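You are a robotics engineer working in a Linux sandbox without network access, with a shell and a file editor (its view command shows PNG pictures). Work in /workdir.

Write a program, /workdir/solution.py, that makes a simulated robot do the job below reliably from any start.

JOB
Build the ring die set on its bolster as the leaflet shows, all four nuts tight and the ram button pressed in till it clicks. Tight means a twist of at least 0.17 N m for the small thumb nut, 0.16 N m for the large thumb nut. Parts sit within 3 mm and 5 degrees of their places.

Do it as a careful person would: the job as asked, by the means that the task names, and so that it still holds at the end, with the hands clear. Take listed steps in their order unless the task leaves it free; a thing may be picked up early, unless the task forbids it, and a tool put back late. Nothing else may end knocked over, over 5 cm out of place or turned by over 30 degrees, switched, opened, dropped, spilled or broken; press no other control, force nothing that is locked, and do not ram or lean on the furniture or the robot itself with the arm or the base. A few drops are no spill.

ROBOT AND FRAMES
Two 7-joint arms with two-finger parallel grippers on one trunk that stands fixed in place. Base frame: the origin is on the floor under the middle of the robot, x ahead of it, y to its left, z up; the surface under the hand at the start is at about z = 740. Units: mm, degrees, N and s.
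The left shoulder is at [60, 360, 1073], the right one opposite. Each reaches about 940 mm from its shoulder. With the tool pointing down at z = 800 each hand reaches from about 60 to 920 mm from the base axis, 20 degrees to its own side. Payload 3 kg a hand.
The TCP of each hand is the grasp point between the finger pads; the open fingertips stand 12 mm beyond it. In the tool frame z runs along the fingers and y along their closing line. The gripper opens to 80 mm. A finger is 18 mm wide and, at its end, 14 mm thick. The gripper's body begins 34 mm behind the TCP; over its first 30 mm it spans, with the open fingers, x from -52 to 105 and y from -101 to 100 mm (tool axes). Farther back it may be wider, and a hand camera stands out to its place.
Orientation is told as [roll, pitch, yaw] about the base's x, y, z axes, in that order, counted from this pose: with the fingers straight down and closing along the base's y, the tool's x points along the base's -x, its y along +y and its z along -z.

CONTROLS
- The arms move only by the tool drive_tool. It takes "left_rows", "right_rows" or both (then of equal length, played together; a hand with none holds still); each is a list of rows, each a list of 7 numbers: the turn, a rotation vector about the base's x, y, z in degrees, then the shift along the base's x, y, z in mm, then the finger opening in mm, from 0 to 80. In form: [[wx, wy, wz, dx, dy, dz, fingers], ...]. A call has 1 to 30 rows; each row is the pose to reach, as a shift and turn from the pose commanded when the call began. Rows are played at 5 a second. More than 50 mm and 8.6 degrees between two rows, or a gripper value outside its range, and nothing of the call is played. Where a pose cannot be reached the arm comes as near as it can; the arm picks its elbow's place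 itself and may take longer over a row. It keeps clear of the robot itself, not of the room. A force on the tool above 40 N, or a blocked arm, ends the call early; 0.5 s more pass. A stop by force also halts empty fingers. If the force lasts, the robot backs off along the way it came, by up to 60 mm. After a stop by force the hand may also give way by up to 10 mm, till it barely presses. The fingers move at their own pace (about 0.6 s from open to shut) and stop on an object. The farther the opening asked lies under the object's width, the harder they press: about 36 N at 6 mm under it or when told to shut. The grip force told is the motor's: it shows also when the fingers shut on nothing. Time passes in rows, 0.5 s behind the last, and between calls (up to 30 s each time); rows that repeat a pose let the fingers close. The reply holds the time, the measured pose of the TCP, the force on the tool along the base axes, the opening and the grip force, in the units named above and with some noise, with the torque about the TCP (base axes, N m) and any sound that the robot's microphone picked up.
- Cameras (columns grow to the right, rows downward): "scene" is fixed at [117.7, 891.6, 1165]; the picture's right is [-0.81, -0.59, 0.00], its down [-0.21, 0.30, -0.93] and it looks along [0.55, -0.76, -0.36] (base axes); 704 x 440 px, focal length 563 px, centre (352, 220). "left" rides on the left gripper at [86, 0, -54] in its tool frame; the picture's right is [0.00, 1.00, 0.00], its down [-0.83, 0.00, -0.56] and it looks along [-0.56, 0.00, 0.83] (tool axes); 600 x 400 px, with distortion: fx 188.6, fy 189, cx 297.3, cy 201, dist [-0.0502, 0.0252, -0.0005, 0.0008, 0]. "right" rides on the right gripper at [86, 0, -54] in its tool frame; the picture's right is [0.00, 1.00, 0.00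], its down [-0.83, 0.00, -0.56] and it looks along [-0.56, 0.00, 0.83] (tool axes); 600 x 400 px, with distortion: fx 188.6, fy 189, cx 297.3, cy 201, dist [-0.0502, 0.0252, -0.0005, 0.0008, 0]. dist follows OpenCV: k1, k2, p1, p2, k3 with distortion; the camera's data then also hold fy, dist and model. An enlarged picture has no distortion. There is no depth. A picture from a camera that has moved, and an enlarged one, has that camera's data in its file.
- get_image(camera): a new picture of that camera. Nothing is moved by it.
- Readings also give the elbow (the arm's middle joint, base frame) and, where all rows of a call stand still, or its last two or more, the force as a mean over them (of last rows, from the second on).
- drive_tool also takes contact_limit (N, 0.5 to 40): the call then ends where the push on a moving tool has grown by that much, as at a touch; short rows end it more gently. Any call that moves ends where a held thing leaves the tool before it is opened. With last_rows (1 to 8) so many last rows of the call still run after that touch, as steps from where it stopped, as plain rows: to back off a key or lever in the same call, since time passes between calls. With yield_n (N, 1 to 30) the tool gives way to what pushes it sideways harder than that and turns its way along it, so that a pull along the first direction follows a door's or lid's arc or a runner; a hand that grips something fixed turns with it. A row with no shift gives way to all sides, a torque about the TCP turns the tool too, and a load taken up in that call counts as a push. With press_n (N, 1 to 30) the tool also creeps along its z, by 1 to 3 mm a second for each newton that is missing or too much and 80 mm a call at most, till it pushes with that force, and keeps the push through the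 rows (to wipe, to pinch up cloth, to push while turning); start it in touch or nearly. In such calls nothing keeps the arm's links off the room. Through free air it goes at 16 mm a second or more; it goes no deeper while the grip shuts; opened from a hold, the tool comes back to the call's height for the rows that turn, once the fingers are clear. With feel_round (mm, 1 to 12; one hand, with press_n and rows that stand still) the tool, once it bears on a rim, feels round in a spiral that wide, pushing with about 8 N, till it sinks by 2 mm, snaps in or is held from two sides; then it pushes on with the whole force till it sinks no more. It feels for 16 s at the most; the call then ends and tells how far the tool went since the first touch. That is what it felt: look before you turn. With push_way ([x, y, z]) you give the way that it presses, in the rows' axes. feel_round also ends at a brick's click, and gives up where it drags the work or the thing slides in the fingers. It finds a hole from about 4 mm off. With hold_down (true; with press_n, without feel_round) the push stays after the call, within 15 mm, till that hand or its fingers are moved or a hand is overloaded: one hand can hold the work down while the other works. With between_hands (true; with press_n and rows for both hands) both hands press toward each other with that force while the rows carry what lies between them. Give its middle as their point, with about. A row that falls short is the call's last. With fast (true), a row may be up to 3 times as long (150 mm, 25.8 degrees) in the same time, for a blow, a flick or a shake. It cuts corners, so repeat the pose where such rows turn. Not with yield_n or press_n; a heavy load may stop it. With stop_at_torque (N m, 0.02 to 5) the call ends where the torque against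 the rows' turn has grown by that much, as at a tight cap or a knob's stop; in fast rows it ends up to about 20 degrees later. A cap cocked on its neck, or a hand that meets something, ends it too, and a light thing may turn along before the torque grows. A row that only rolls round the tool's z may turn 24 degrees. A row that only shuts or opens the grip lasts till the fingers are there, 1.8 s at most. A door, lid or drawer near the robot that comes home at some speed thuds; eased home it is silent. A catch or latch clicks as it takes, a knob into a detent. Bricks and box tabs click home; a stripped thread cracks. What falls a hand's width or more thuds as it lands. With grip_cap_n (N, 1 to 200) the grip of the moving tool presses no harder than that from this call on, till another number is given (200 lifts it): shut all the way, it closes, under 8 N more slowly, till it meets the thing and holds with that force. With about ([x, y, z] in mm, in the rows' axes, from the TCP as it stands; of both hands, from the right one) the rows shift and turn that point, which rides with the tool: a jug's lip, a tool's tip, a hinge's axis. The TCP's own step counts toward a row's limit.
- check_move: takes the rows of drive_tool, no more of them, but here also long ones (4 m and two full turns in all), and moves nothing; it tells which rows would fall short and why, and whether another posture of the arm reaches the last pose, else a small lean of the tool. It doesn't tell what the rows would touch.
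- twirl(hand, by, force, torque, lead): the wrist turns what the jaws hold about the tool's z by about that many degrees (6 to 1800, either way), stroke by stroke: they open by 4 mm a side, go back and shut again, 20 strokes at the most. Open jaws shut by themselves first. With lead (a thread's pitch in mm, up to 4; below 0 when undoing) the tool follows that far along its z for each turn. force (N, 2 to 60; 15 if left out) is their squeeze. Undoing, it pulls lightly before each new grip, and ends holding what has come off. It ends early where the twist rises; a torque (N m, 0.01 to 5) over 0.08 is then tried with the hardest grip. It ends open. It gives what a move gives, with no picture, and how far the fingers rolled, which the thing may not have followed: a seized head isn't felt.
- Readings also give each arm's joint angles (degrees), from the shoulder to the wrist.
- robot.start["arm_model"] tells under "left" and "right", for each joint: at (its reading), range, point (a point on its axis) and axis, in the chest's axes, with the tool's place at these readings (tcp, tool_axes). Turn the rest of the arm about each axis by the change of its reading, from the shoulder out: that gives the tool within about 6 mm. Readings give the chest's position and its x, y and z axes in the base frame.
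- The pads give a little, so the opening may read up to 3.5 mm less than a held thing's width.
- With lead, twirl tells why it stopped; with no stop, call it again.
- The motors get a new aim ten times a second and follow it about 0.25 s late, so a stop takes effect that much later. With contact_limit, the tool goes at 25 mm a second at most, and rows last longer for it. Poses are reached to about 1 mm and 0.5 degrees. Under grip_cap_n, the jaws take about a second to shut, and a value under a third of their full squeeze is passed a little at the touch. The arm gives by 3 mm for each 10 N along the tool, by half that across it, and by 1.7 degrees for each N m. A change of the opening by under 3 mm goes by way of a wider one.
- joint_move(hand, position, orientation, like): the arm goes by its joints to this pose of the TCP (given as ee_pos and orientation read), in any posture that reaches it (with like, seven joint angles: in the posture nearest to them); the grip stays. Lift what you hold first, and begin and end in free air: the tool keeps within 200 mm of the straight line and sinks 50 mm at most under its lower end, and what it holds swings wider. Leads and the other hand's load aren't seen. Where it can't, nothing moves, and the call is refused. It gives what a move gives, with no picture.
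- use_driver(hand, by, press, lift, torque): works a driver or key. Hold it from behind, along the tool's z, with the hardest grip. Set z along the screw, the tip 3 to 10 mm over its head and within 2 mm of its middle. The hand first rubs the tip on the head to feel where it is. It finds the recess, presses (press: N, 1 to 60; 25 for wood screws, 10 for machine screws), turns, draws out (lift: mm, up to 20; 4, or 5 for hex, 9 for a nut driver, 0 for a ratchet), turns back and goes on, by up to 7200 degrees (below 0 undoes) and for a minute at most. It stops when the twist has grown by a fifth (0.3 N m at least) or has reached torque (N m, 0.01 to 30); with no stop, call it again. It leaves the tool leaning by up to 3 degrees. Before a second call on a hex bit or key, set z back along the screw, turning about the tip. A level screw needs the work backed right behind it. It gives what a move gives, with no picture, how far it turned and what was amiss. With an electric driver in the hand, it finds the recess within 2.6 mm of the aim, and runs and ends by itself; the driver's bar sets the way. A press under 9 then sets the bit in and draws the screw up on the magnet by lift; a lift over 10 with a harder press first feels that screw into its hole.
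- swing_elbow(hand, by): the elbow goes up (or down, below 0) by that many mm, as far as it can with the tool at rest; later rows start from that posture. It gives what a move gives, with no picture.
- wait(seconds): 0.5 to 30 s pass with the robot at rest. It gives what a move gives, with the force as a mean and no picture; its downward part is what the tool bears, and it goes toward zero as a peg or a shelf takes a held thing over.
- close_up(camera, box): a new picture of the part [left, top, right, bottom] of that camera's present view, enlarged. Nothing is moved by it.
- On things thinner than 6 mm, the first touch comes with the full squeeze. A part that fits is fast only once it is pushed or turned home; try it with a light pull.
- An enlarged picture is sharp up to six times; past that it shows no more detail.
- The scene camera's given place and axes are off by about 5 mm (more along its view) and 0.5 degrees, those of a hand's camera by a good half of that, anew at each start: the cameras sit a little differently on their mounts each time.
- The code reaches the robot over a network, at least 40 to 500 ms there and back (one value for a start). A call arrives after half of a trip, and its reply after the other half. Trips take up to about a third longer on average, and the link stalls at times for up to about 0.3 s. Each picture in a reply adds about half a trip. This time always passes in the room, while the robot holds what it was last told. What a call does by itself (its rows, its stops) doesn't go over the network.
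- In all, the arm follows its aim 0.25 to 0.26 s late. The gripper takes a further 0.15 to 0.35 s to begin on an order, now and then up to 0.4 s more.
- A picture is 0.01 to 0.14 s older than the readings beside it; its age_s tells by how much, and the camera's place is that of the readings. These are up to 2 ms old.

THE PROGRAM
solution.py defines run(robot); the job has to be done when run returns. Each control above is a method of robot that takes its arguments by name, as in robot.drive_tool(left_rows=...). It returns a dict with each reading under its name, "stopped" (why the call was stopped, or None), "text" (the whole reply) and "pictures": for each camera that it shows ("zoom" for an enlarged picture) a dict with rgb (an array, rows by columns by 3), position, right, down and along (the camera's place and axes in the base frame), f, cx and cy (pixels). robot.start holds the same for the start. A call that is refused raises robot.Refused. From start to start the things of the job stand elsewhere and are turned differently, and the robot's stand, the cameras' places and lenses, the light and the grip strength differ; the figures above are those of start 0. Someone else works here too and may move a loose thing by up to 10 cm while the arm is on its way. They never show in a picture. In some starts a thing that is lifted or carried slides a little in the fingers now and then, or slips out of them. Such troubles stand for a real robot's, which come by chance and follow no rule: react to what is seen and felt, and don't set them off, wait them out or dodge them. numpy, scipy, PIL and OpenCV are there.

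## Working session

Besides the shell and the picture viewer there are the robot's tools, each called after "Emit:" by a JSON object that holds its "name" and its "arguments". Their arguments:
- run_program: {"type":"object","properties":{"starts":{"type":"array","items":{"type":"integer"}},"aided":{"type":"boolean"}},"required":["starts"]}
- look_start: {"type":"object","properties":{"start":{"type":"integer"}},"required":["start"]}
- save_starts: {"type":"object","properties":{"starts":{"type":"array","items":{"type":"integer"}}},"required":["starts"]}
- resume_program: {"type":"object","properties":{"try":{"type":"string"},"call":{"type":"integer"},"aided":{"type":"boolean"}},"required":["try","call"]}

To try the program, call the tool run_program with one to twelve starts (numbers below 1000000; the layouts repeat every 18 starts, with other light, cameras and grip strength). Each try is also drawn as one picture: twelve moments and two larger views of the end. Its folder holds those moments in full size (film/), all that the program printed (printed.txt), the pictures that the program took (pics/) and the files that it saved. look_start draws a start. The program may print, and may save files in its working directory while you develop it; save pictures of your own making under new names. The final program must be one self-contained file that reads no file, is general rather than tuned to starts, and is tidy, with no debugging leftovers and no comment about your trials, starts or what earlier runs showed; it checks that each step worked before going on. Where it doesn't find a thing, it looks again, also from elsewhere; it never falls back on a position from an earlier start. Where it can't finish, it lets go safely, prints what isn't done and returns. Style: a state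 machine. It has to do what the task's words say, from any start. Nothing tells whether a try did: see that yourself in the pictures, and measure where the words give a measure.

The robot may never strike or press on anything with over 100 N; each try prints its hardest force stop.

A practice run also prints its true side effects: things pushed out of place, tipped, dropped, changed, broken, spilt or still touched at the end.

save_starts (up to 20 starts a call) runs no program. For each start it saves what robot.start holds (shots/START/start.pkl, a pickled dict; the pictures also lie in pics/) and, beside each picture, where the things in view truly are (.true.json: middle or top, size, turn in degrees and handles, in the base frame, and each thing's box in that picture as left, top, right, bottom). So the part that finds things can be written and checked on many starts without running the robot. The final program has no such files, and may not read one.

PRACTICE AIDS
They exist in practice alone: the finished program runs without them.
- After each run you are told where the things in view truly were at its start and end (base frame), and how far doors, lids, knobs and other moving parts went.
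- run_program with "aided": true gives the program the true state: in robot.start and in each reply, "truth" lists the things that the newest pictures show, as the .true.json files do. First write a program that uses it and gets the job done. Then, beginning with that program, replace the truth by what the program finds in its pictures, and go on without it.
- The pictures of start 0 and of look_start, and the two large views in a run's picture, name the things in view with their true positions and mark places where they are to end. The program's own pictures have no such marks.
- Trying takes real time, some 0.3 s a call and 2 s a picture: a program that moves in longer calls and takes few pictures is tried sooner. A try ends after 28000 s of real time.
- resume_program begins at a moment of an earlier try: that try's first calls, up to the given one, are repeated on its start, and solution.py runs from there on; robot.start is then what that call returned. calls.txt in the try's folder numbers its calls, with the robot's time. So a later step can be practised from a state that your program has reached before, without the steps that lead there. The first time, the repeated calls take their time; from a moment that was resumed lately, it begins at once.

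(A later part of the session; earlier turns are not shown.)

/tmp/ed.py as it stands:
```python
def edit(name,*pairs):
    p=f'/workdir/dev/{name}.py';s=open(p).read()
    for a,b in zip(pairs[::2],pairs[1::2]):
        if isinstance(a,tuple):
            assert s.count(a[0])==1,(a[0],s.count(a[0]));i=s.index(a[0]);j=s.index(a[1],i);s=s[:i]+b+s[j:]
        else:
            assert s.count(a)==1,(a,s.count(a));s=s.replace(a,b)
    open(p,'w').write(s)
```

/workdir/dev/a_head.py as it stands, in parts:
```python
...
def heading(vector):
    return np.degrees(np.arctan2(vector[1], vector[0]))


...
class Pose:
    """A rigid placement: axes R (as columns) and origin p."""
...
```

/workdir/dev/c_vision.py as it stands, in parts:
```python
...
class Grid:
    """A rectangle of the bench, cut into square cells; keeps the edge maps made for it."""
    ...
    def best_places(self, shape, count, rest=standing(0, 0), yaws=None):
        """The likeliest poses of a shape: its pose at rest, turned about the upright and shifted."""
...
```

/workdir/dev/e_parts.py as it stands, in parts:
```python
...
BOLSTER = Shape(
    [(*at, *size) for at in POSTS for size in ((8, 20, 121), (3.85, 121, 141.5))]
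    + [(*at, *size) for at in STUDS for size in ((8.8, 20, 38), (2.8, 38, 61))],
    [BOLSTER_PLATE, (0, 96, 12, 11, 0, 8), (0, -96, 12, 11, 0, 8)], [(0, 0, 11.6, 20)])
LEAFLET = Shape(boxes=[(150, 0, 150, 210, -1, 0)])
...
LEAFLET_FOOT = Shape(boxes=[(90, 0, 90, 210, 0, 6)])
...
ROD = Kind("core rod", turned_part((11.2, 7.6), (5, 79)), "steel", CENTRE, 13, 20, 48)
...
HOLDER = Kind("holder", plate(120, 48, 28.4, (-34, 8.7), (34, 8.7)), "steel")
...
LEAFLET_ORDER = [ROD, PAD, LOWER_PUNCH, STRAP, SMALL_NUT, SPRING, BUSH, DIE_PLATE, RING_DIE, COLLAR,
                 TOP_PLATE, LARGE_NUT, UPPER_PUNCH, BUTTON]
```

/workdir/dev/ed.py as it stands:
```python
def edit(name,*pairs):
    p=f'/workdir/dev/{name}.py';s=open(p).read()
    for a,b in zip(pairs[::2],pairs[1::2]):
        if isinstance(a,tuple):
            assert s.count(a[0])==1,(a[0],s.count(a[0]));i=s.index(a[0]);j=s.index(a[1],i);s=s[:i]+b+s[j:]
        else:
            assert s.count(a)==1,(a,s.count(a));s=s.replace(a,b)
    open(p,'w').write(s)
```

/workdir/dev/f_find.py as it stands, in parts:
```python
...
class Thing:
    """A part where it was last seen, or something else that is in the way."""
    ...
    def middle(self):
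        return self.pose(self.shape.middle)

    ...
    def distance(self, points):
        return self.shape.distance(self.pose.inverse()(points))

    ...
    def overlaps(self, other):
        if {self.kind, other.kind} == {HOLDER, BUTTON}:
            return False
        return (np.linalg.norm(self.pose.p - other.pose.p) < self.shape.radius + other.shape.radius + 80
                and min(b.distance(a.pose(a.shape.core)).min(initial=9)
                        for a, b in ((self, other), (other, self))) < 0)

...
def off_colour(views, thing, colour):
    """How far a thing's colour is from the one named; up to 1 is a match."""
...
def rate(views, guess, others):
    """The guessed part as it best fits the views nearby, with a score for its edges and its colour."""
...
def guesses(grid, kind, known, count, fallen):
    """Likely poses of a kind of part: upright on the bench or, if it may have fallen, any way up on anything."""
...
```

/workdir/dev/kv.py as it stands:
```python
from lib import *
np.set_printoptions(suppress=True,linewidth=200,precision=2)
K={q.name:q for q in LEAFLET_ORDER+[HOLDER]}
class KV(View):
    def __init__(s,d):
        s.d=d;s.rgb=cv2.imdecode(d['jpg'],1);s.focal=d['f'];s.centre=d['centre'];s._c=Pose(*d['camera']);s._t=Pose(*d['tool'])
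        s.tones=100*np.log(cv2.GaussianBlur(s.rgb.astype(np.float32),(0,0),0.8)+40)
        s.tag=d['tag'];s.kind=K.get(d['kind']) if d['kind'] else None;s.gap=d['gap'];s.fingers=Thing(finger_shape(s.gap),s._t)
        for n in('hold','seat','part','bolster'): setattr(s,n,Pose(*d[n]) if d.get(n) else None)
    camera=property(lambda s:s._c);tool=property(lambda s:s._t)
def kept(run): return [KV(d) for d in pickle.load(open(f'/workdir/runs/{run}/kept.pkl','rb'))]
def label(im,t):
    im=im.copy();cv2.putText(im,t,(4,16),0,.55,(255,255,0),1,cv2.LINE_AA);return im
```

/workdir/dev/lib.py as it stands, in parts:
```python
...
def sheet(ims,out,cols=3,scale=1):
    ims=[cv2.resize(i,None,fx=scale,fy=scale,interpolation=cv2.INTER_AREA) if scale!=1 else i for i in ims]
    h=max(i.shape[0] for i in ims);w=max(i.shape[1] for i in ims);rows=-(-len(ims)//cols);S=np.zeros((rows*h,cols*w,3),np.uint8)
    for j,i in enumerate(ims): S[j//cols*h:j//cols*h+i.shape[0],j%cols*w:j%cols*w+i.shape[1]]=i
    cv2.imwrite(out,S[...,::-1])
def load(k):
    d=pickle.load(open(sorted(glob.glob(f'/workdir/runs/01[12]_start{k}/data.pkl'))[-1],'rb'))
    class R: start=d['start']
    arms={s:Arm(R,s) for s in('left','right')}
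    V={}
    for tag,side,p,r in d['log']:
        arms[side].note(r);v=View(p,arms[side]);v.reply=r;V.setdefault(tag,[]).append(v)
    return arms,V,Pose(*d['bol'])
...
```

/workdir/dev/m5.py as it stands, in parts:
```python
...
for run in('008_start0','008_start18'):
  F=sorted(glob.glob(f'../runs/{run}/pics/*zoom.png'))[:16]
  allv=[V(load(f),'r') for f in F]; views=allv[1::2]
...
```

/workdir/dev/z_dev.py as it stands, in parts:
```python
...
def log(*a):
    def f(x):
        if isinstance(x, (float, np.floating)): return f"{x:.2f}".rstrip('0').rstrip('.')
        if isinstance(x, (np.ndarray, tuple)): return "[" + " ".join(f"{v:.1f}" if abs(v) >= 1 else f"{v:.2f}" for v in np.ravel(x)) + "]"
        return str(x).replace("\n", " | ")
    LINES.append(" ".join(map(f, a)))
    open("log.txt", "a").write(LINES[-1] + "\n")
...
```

```bash
cd /workdir/runs; grep -E "^(at right|SHORT|==|DROP)" 021_start208/log.txt | sed -n 12,75p | cut -c1-120; python3 - <<'E'
import glob,re,numpy as np
for f in sorted(glob.glob('021*/log.txt')):
    J={'left':[],'right':[]}
    for l in open(f):
        if l.startswith('at '):
            s=l.split()[1];j=np.array(re.findall(r'\[([^\]]*)\]',l)[1].split(),float);J[s].append(j)
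    print(f[:12],*[f"{s} j1 {np.min(J[s],0)[0]:.0f}..{np.max(J[s],0)[0]:.0f} j3 {np.min(J[s],0)[2]:.0f}..{np.max(J[s],0)[2]:.0f} j5 {np.min(J[s],0)[4]:.0f}..{np.max(J[s],0)[4]:.0f} j7 {np.min(J[s],0)[6]:.0f}..{np.max(J[s],0)[6]:.0f} |" for s in J], sum(l.startswith('SHORT') for l in open(f)))
import pickle
s=pickle.load(open('../shots/0/start.pkl','rb'));m=s['arm_model']['right']
for k,v in m.items(): print(k,np.round(v,2).tolist())
E
```

```text
at right [622.7 168.9 961.4] [31.8 51.4 20.0 58.6 -16.2 72.5 -60.2]
at right [594.2 73.2 979.1] [13.5 25.2 25.9 106.0 4.5 36.3 -47.2]
at right [500.4 169.5 977.9] [52.0 23.4 0.10 105.0 -21.8 38.6 58.0]
at right [592.1 197.6 960.5] [45.3 49.0 1.8 60.6 -1.6 70.3 67.3]
at right [422.0 -479.7 1066.1] [10.9 -32.8 -27.2 148.0 -16.0 62.7 -4.8]
== core rod [488.2 168.5] tilt 0 t 90.6
== pressure pad [499.1 41.3] tilt 0 t 152.3
== lower punch [618.7 -36.6] tilt 0 t 182.5
== clamp strap [440.7 220.0] tilt 0 t 215.1
== small thumb nut [757.2 -155.6] tilt 0 t 244.7
at right [759.8 -157.0 816.4] [24.7 51.0 -11.2 80.2 11.4 49.9 10.4]
at right [587.2 -12.0 786.4] [43.2 39.4 -9.9 107.4 11.3 34.1 26.2]
== small thumb nut [585.3 -13.3] tilt 0 t 276.7
at right [417.2 -479.0 1068.5] [16.8 -35.8 -32.3 148.2 -20.2 64.7 -1.2]
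== small thumb nut [434.8 -173.0] tilt 0 t 313.5
== die spring [823.8 -60.5] tilt 0 t 343.2
at right [822.5 -58.9 843.8] [32.6 61.9 -16.8 61.2 12.1 45.0 18.7]
at right [442.5 -213.0 817.4] [55.2 13.2 -31.9 161.1 -5.5 -5.9 30.3]
== die spring [403.6 -58.2] tilt 0 t 375.7
at right [419.2 -481.6 1068.7] [45.7 -54.1 -54.4 145.1 -42.2 78.1 17.2]
== die spring [442.8 -213.1] tilt 0 t 412.2
DROP die spring want 33.3 rel [-3.8 -67.6 181.0]
== die spring [568.3 130.9] tilt 0 t 479.2
== guide bush [752.8 145.2] tilt 0 t 526.8
DROP guide bush want 0 rel [-0.16 58.3 151.5]
== guide bush [561.0 -267.3] tilt 0 t 556
at right [560.4 -270.2 818.1] [130.0 -38.2 -123.8 131.1 -54.2 39.2 46.8]
DROP guide bush want 40.51 rel [-9.9 -129.8 182.1]
at right [605.5 55.0 932.4] [163.6 -81.8 -89.0 88.3 -81.7 91.1 53.5]
SHORT [-9.3 -8.6 84.8] 21.4 [163.6 -81.8 -89.0 88.3 -81.7 91.1 53.5]
at right [551.9 37.9 994.3] [157.2 -78.2 -82.6 99.4 -77.2 95.2 58.1]
at right [634.8 34.5 993.6] [163.7 -74.1 -89.3 82.5 -74.6 92.7 -60.6]
SHORT [-23.5 -1.2 0.09] 32.7 [163.7 -74.1 -89.3 82.5 -74.6 92.7 -60.6]
at right [419.2 -478.3 1067.3] [63.7 -79.2 -59.5 142.8 -58.9 98.4 32.0]
at right [441.9 -500.6 1064.5] [65.9 -77.7 -62.4 138.4 -61.2 98.4 29.5]
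at right [442.4 -303.9 1065.7] [84.5 -67.8 -59.9 142.8 -53.2 88.6 53.2]
at right [439.6 -98.7 1063.9] [115.3 -49.5 -68.1 132.1 -46.5 76.9 70.6]
at right [590.0 -102.2 1066.6] [134.0 -47.5 -88.8 106.6 -48.5 79.5 57.4]
at right [587.5 -299.0 1064.2] [103.8 -52.6 -78.5 118.2 -51.9 81.7 43.0]
at right [589.9 -500.9 1066.2] [87.1 -58.2 -78.9 114.1 -56.7 86.4 23.3]
at right [761.3 -496.1 1064.6] [119.0 -61.2 -95.4 79.3 -62.4 84.7 17.0]
at right [760.0 -299.4 1066.2] [132.9 -58.9 -95.7 82.9 -61.7 83.8 34.0]
at right [762.3 -99.6 1066.7] [160.7 -60.2 -102.9 66.4 -62.0 86.8 44.1]
at right [604.8 54.3 842.8] [163.6 -86.0 -96.3 89.5 -86.1 83.8 112.7]
at right [582.4 58.3 843.9] [162.4 -85.5 -96.3 93.7 -85.9 83.3 -124.5]
== guide bush [595.2 62.5] tilt 0 t 691.4
at right [595.1 60.9 820.0] [163.7 -95.3 -91.1 90.1 -95.4 89.0 -143.6]
at right [605.4 54.4 847.5] [162.3 -83.4 -100.0 86.2 -68.1 76.3 -75.4]
at right [603.8 53.7 847.7] [163.7 -83.3 -98.0 90.0 -83.3 81.9 112.7]
== guide bush [595.3 62.4] tilt 0 t 721.9
at right [597.7 60.2 839.9] [163.8 -91.4 -92.0 89.8 -91.3 88.1 36.6]
SHORT [2.4 -2.2 20.4] 0.41 [163.8 -91.4 -92.0 89.8 -91.3 88.1 36.6]
at right [593.1 61.7 819.7] [158.6 -85.8 -101.0 97.6 -88.6 68.7 8.3]
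at right [403.9 -12.0 791.2] [140.5 -78.0 -106.4 135.5 -97.2 60.5 21.7]
at right [406.1 -0.50 848.2] [145.7 -72.7 -97.9 130.9 -81.6 72.8 14.4]
at right [389.2 -17.2 848.0] [141.8 -76.9 -95.9 135.3 -84.8 76.4 -104.4]
== guide bush [402.6 -13.4] tilt 0 t 787.7
at right [401.1 -14.5 819.8] [143.7 -77.7 -99.9 132.8 -87.5 74.3 -107.5]
at right [544.7 82.2 941.9] [163.8 -76.2 -91.2 96.0 -76.5 87.5 -124.9]
SHORT [-71.1 -45.1 31.4] 0.7 [163.8 -76.2 -91.2 96.0 -76.5 87.5 -124.9]
at right [546.5 81.3 941.4] [163.7 -76.2 -91.3 95.8 -76.4 87.5 -124.6]
SHORT [-69.3 -45.5 30.9] 43.83 [163.7 -76.2 -91.3 95.8 -76.4 87.5 -124.6]
at right [547.1 82.0 941.8] [163.8 -77.6 -90.2 95.6 -77.8 88.6 -123.9]
SHORT [-68.6 -44.5 31.3] 68.33 [163.8 -77.6 -90.2 95.6 -77.8 88.6 -123.9]
021_start198 left j1 -15..53 j3 -36..33 j5 -30..69 j7 -146..87 | right j1 -11..44 j3 -23..29 j5 -23..8 j7 -59..68 | 0
021_start199 left j1 -50..40 j3 -22..66 j5 -60..28 j7 -142..119 | right j1 -50..49 j3 -18..63 j5 -58..24 j7 -156..119 | 0
021_start200 left j1 -12..41 j3 -17..38 j5 -27..28 j7 -67..72 | right j1 -12..72 j3 -28..25 j5 -26..24 j7 -158..86 | 0
021_start201 left j1 -48..55 j3 -32..57 j5 -61..45 j7 -140..92 | right j1 -19..137 j3 -144..30 j5 -28..146 j7 -193..70 | 0
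021_start202 left j1 -66..35 j3 -12..111 j5 -88..48 j7 -139..114 | right j1 -62..61 j3 -35..65 j5 -33..28 j7 -108..63 | 0
021_start205 left j1 -144..40 j3 -17..107 j5 -39..56 j7 -107..104 | right j1 -21..33 j3 -16..34 j5 -28..25 j7 -151..69 | 0
021_start206 left j1 -150..18 j3 -16..125 j5 -44..39 j7 -48..82 | right j1 -149..17 j3 -13..123 j5 -46..64 j7 -127..84 | 0
021_start207 left j1 -12..17 j3 -13..38 j5 -28..28 j7 -67..72 | right j1 -40..58 j3 -19..38 j5 -38..36 j7 -98..80 | 0
021_start208 left j1 -12..63 j3 -46..25 j5 -37..26 j7 -154..76 | right j1 -7..164 j3 -124..26 j5 -97..12 j7 -144..113 | 6
021_start210 left j1 -11..138 j3 -143..24 j5 -26..49 j7 -123..70 | right j1 -10..48 j3 -24..31 j5 -24..8 j7 -59..68 | 0
021_start212 left j1 -18..18 j3 -14..28 j5 -28..27 j7 -65..70 | right j1 -11..56 j3 -24..29 j5 -23..15 j7 -60..74 | 0
021_start213 left j1 -25..28 j3 -16..41 j5 -29..25 j7 -64..83 | right j1 -29..56 j3 -18..46 j5 -49..35 j7 -155..88 | 0
at [10.72, -4.65, 5.15, 126.5, 0.49, 58.13, 15.61]
range [[-164.0, 164.0], [-99.0, 99.0], [-164.0, 164.0], [6.0, 174.0], [-164.0, 164.0], [-33.0, 179.0], [-209.0, 119.0]]
point [[60.0, -360.0, 0.0], [60.0, -360.0, 0.0], [34.8, -364.8, 315.0], [113.9, -342.3, 321.6], [469.8, -242.2, 189.0], [469.8, -242.2, 189.0], [554.5, -218.5, 82.0]]
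axis [[0.0, 0.0, 1.0], [-0.19, 0.98, 0.0], [-0.08, -0.02, 1.0], [-0.27, 0.96, -0.01], [0.82, 0.23, -0.53], [-0.27, 0.96, 0.0], [0.0, 0.0, -1.0]]Traceback (most recent call last):
  File "<stdin>", line 10, in <module>
    return _wrapfunc(a, 'round', decimals=decimals, out=out)
    return _wrapit(obj, method, *args, **kwds)
    result = getattr(arr, method)(*args, **kwds)
numpy._core._exceptions._UFuncOutputCastingError: Cannot cast ufunc 'multiply' output from dtype('float64') to dtype('bool') with casting rule 'same_kind'
```

```bash
cd /workdir/dev; grep -B12 "^placed 0.[1-5]" ../runs/019*/log.txt | grep -E "==|placed|AGAIN" | sed 's/..\/runs\///; s/\/log.txt//' | cut -c1-90; cat > /tmp/a.py <<'E'
from kv import *
ims=[]
for run,idx in (('021_start207',None),('021_start206',None),('021_start205',None),('021_start213',None),('021_start198',None),('021_start202',None)):
    V=kept(run);n=[i for i,v in enumerate(V) if v.tag=='search' and v.kind is V[-1].kind]
    print(run,[(i,V[i].tag,V[i].d['line']) for i in range(n[0]-2,len(V))])
    pick={'021_start207':n[-3:],'021_start206':n[:3],'021_start205':n[-3:],'021_start213':n[5:7]+n[-1:],'021_start198':n[:2]+[n[0]-3],'021_start202':n[:2]+[n[0]-3]}[run]
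    ims+=[label(cv2.resize(V[i].rgb,(540,360)),f'{run[-3:]} {i} {V[i].tag}') for i in pick]
sheet(ims,'/workdir/pics/m.png',3)
E
./r /tmp/a.py
```

```text
019_start183-placed 0.66 [0.34 0.53 0.39] set()
019_start183-placed 0.6 [0.32 0.50 0.35] set()
019_start183:placed 0.47 [0.23 0.42 0.53] set()
019_start183-placed 0.68 [0.34 0.53 0.33] set()
019_start183-placed 0.7 [0.35 0.57 0.14] set()
019_start183:placed 0.46 [0.18 0.34 0.45] set()
019_start183:placed 0.45 [0.23 0.39 0.08] set()
019_start183:placed 0.47 [0.23 0.41 0.27] set()
019_start183:placed 0.46 [0.18 0.36 0.45] set()
019_start185-CHECK AGAIN 0.26 [-0.12 0.06 0.62]
019_start185-CHECK AGAIN 0.19 [-0.11 0.07 0.61]
019_start185:placed 0.16 [-0.11 0.07 0.69] set()
019_start186-placed 0.85 [0.61 -0.45 1.3] set()
019_start186-== lower punch [465.3 128.5] tilt 0 t 216.7
019_start186:placed 0.59 [-0.41 0.25 -0.85] set()
019_start186-placed 0.66 [0.01 0.02 0.35] set()
019_start186-== die spring [732.1 125.8] tilt 0 t 1295.2
019_start186:placed 0.51 [0.22 -0.25 -0.33] set()
021_start207 [(0, 'hover', 37), (1, 'in hand', 39), (2, 'search', 45), (3, 'search', 45), (4, 'hover', 48), (5, 'search', 51), (6, 'search', 51), (7, 'search', 55), (8, 'search', 55), (9, 'search', 55)]
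021_start206 [(15, 'hover', 80), (16, 'in hand', 82), (17, 'search', 90), (18, 'search', 90), (19, 'hover', 93), (20, 'search', 96), (21, 'search', 96), (22, 'search', 100), (23, 'search', 100), (24, 'search', 100)]
021_start205 [(45, 'placed', 169), (46, 'placed', 169), (47, 'search', 173), (48, 'search', 173), (49, 'search', 179), (50, 'search', 179), (51, 'search', 179)]
021_start213 [(50, 'placed', 186), (51, 'placed', 186), (52, 'search', 189), (53, 'search', 189), (54, 'search', 193), (55, 'search', 193), (56, 'search', 193), (57, 'search', 197), (58, 'search', 197), (59, 'search', 200), (60, 'search', 200), (61, 'search', 224), (62, 'search', 224)]
021_start198 [(26, 'placed', 103), (27, 'placed', 103), (28, 'search', 106), (29, 'search', 106), (30, 'search', 110), (31, 'search', 110), (32, 'search', 110)]
021_start202 [(54, 'placed', 208), (55, 'placed', 208), (56, 'search', 211), (57, 'search', 211), (58, 'search', 215), (59, 'search', 215), (60, 'search', 215), (61, 'search', 220), (62, 'search', 220), (63, 'search', 245), (64, 'search', 245), (65, 'hover', 248), (66, 'search', 251), (67, 'search', 251), (68, 'search', 255), (69, 'search', 255), (70, 'search', 255)]
```

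View /workdir/pics/m.png

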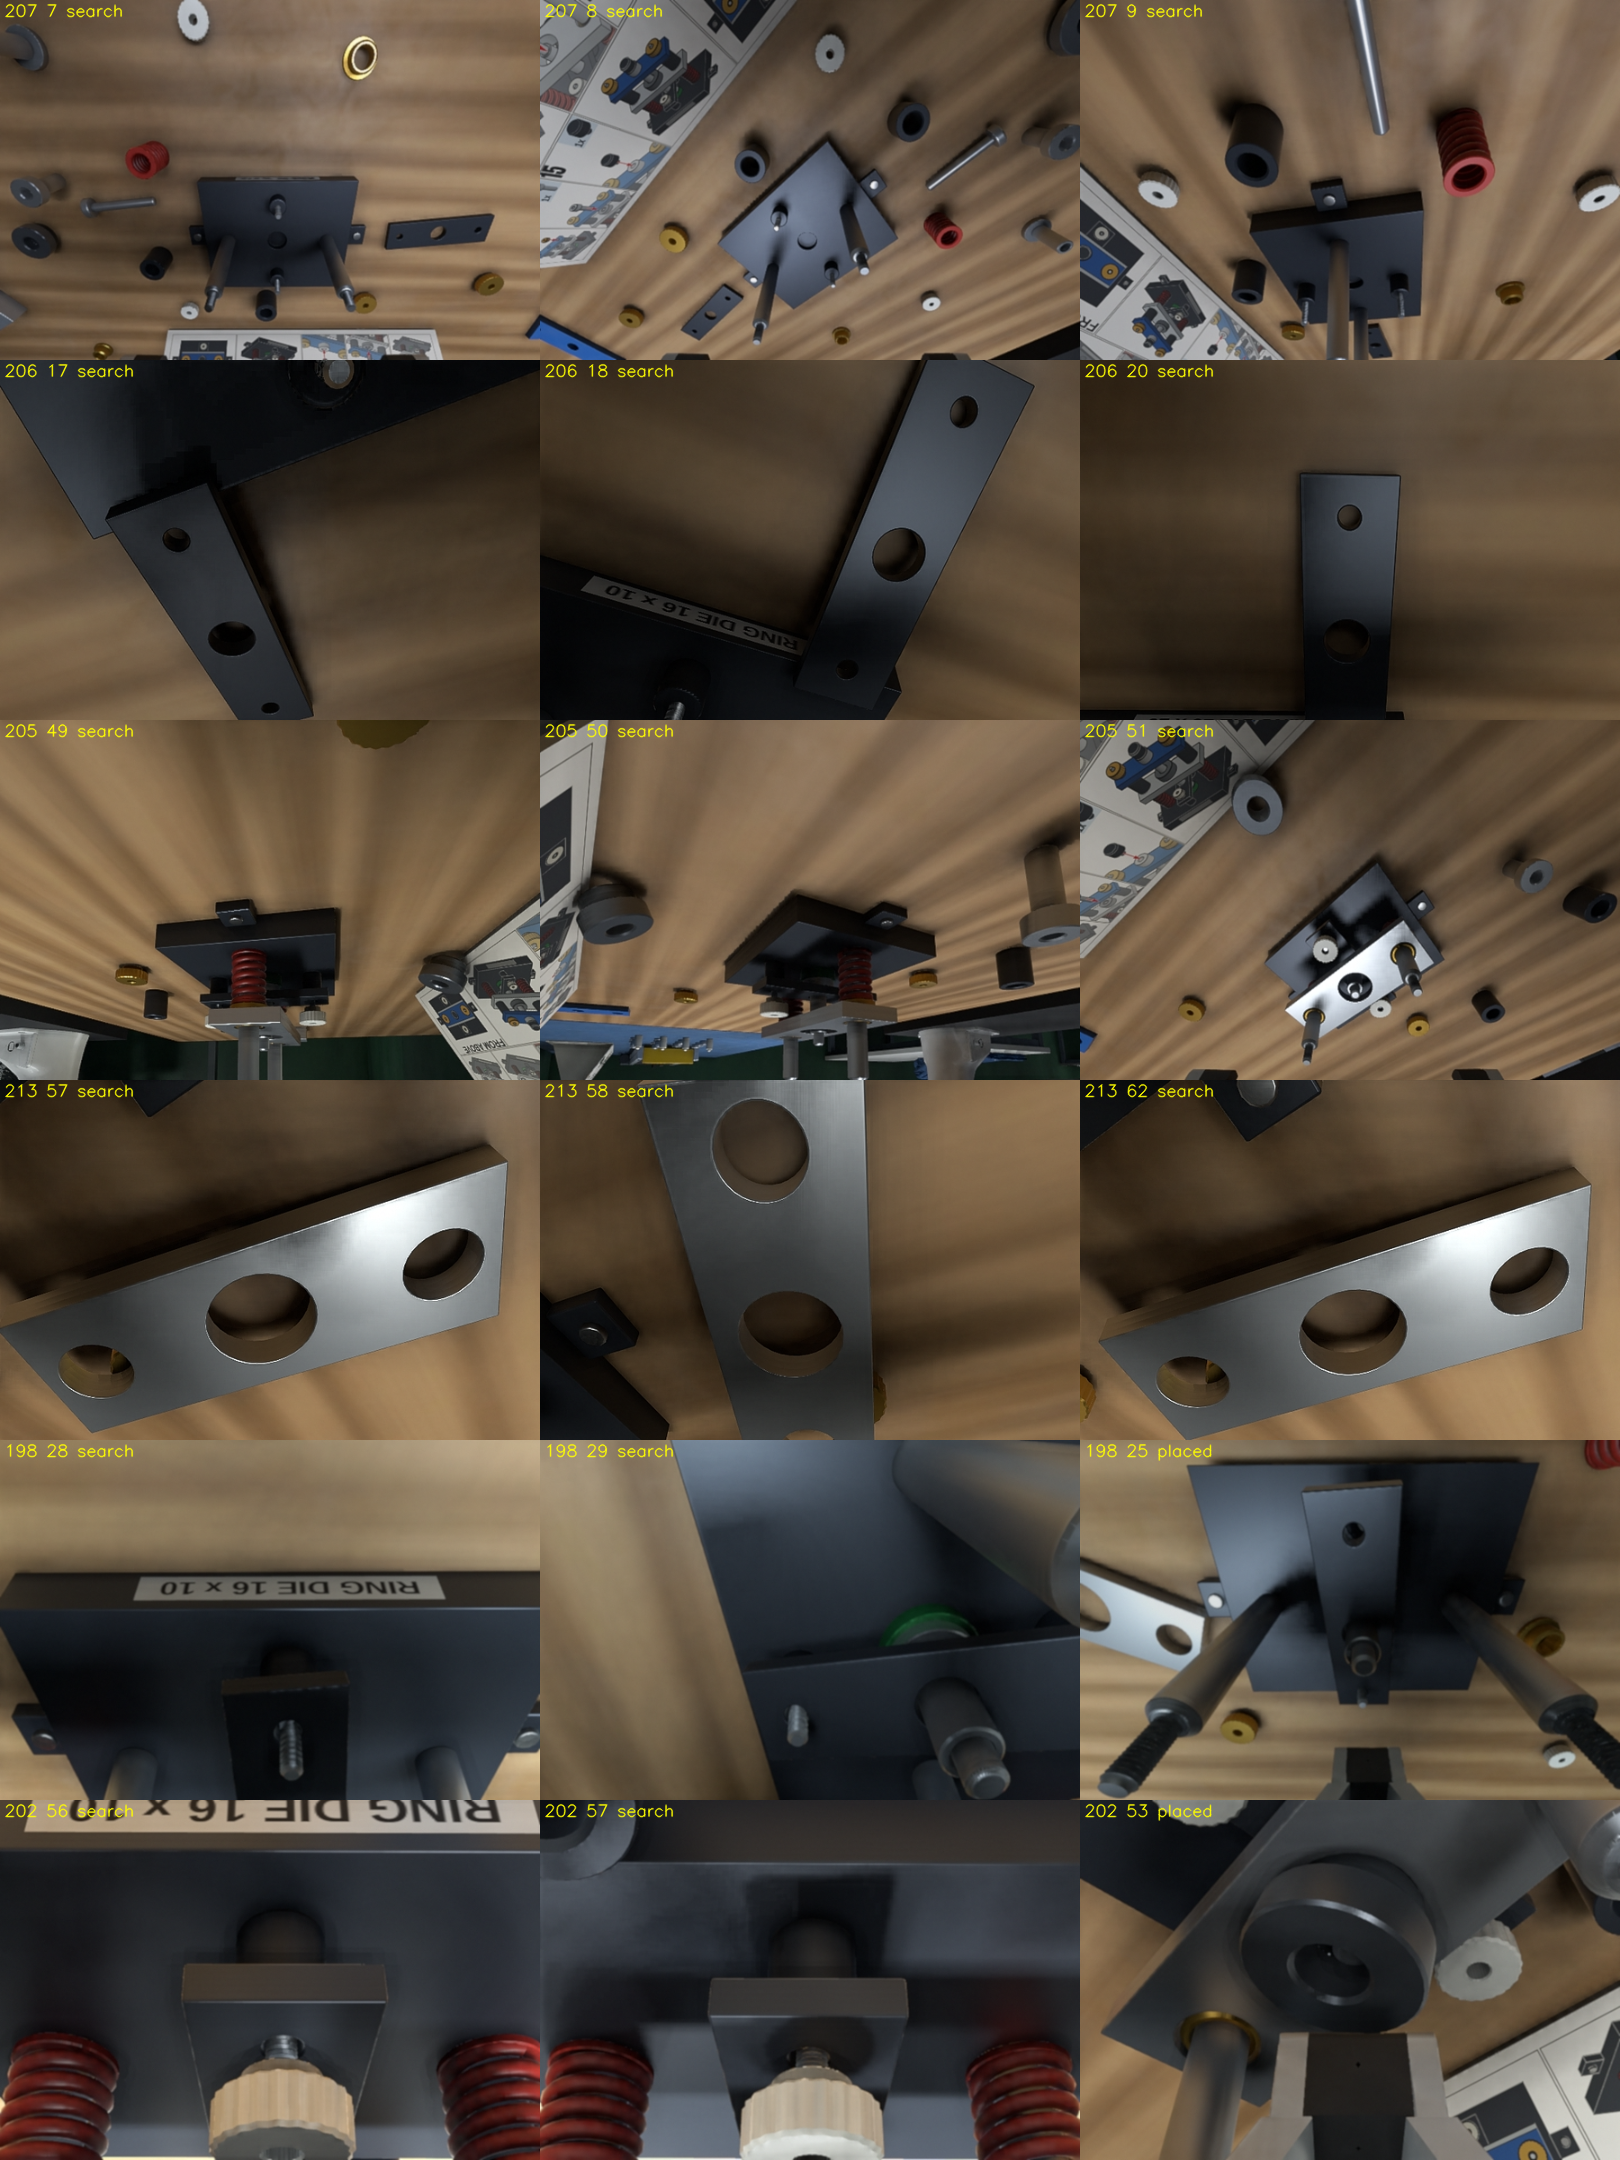

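```bash
cd /workdir/dev; cat >> kv.py <<'E'
def scene(v):
    d=v.d;F=[Pose(*p) for p in d['fixtures']]
    return [Thing(s,p) for s,p in zip((BOLSTER,LEAFLET,LEAFLET_FOOT),F)]+[Thing(K[n].shape,Pose(*p),K[n]) for n,p in d['built']+d['loose']]
E
cat > /tmp/a.py <<'E'
from kv import *
V=kept('021_start207');views=V[7:10];known=scene(views[0]);place=np.array([614,78.4,750]);r=200
grid=Grid(views,place[:2]-r-30,place[:2]+r+30,1.4)
for rest in ROD.rests:
  print(rest.tilt)
  if 1<rest.tilt<179:
    P=grid.best_places(ROD.shape,100,rest)
    for i,p in enumerate(P):
        t=Thing(ROD.shape,p,ROD)
        if np.linalg.norm(t.middle[:2]-(575,-100))<30:
            s=rate(views,t,known);print(i,t.middle,heading(p.axis),any(t.overlaps(o) for o in known),s.score,s.middle,heading(s.pose.axis),off_colour(views,s,'steel'))
for g in guesses(grid,ROD,known,7,True):
    s=rate(views,g,known);print(g.middle,round(g.pose.tilt),round(s.score,2))
E
./r /tmp/a.py; grep -A12 "^SEARCH \[614.0 78.4\] 65" ../runs/021_start207/log.txt | cut -c1-150
```

```text
0.0
95.0
0 [ 573.   -105.4   749.29] 89.99999999999999 False 0.25093903090811964 [ 573.3  -105.75  749.29] 90.48278030021052 0.2016472739618343
1 [574.4  -81.6  749.29] -90.00000000000001 False 0.26679820500647844 [573.93 -82.87 749.29] -88.75187594258125 0.8498436773447129
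180.0
[ 469.4  -120.8   769.55] 0 0.12
[514.2  -13.   769.55] 0 -0.05
[498.8  -48.   769.55] 0 -0.12
[743.8   71.   769.55] 0 -0.09
[ 743.8  -141.8   769.55] 0 -0.07
[609.4  204.   769.55] 0 -0.08
[557.6  184.4  769.55] 0 -0.11
[665.4  141.   789.55] 0 -0.25
[829.2  108.8  775.55] 0 0.0
[612.2  275.4  777.55] 0 0.1
[ 573.   -105.4   749.29] 95 0.25
[574.4  -81.6  749.29] 95 0.27
[694.8   33.2  749.29] 95 0.04
[696.2   57.   749.29] 95 -0.29
[696.2  136.8  749.29] 95 -0.25
[696.2  113.   749.29] 95 -0.49
[595.4  234.8  749.29] 95 -0.41
[680.8   24.8  769.29] 95 0.02
[818.   -22.8  755.29] 95 0.0
[631.8  248.8  757.29] 95 0.18
[ 738.2  -137.6   789.45] 180 0.04
[720.   162.   789.45] 180 -0.13
[454.   136.8  789.45] 180 0.05
[665.4  183.   789.45] 180 -0.14
[ 540.8  -134.8   789.45] 180 0.09
[694.8  289.4  789.45] 180 0.08
[731.2  -14.4  789.45] 180 -0.0
[658.4   72.4  809.45] 180 0.1
[602.4  269.8  797.45] 180 -0.04
SEARCH [614.0 78.4] 65 2 ['core rod']
at right [556.9 79.2 993.7] [36.2 24.0 6.1 97.2 -3.1 58.8 43.5]
at right [656.4 41.4 993.6] [15.2 37.3 25.4 79.5 -16.3 67.0 -97.5]
at right [583.3 -90.0 932.8] [-12.2 16.6 37.6 128.5 36.3 25.6 -88.6]
SEARCH [614.0 78.4] 200 3 ['core rod']
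TROUBLE State.SEARCH the core rod is not to be seen
at right [419.5 -480.4 1065.8] [-39.9 -31.4 19.9 148.5 11.7 61.9 -28.4]
at left [419.9 480.1 1066.1] [-12.0 -29.7 -6.0 148.7 -3.5 60.9 -15.5]
at right [419.6 -480.3 1065.8] [-39.9 -31.4 19.9 148.5 11.6 61.9 -28.4]
END core rod, pressure pad, lower punch, clamp strap, small thumb nut, small thumb nut, die spring, die spring, guide bush, guide bush, die plate, rin
```

```bash
cd /workdir/dev; mkdir -p old/v21; cp ?_*.py old/v21/; cat > /tmp/a.py <<'E'
from ed import edit
edit('b_shape',
'''        points = np.vstack(pieces)
        outside = self.distance(points) > -0.01
        for x, y, r, _ in self.rims:
            outside &= np.hypot(points[:, 0] - x, points[:, 1] - y) >= r
        return points[outside]
''','''        points = np.vstack(pieces)
        return points[np.abs(self.distance(points)) < 0.01]
''',
'''        inside = self.distance(points) < -1.5
        for x, y, r, _ in self.rims:
            inside &= np.hypot(points[:, 0] - x, points[:, 1] - y) > r + 1
        return points[inside]
''','''        return points[self.distance(points) < -1]
''',
'''            nearest = np.minimum(nearest, outside + np.minimum(gap.max(0), 0))
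''','''            nearest = np.minimum(nearest, outside + np.minimum(gap.max(0), 0))
        for x, y, r in {rim[:3] for rim in self.rims}:
            nearest = np.maximum(nearest, r - np.hypot(px - x, py - y))
''')
E
./r /tmp/a.py; cat > /tmp/a.py <<'E'
from kv import *
import importlib.util
old={}
exec(''.join(open(f'/workdir/dev/old/v21/{n}.py').read() for n in('a_head','b_shape','c_vision','d_arm','e_parts')),old)
for a,b in zip(LEAFLET_ORDER+[HOLDER],old['LEAFLET_ORDER']+[old['HOLDER']]):
    print(a.name,len(a.shape.skin),len(b.shape.skin),len(a.shape.core),len(b.shape.core),[round(r.tilt) for r in a.rests])
E
./r /tmp/a.py
```

```text
core rod 399 399 528 486 [0, 95, 180]
pressure pad 176 176 456 402 [0, 90]
lower punch 271 271 248 232 [0, 99, 180]
clamp strap 650 650 344 344 [0]
small thumb nut 180 180 276 164 [0, 50, 90, 180]
die spring 284 284 768 512 [0, 90]
guide bush 171 171 111 75 [0, 107, 180]
die plate 1128 1128 656 656 [0]
ring die 432 432 1352 1232 [0, 71, 90, 180]
stop collar 264 264 884 780 [0, 90]
top plate 1036 1036 528 528 [0]
large thumb nut 225 225 452 290 [0, 90, 180]
upper punch 272 272 368 304 [0, 81, 180]
ram button 272 272 492 318 [0, 52, 90, 180]
holder 1330 1330 2893 2630 [0]
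```

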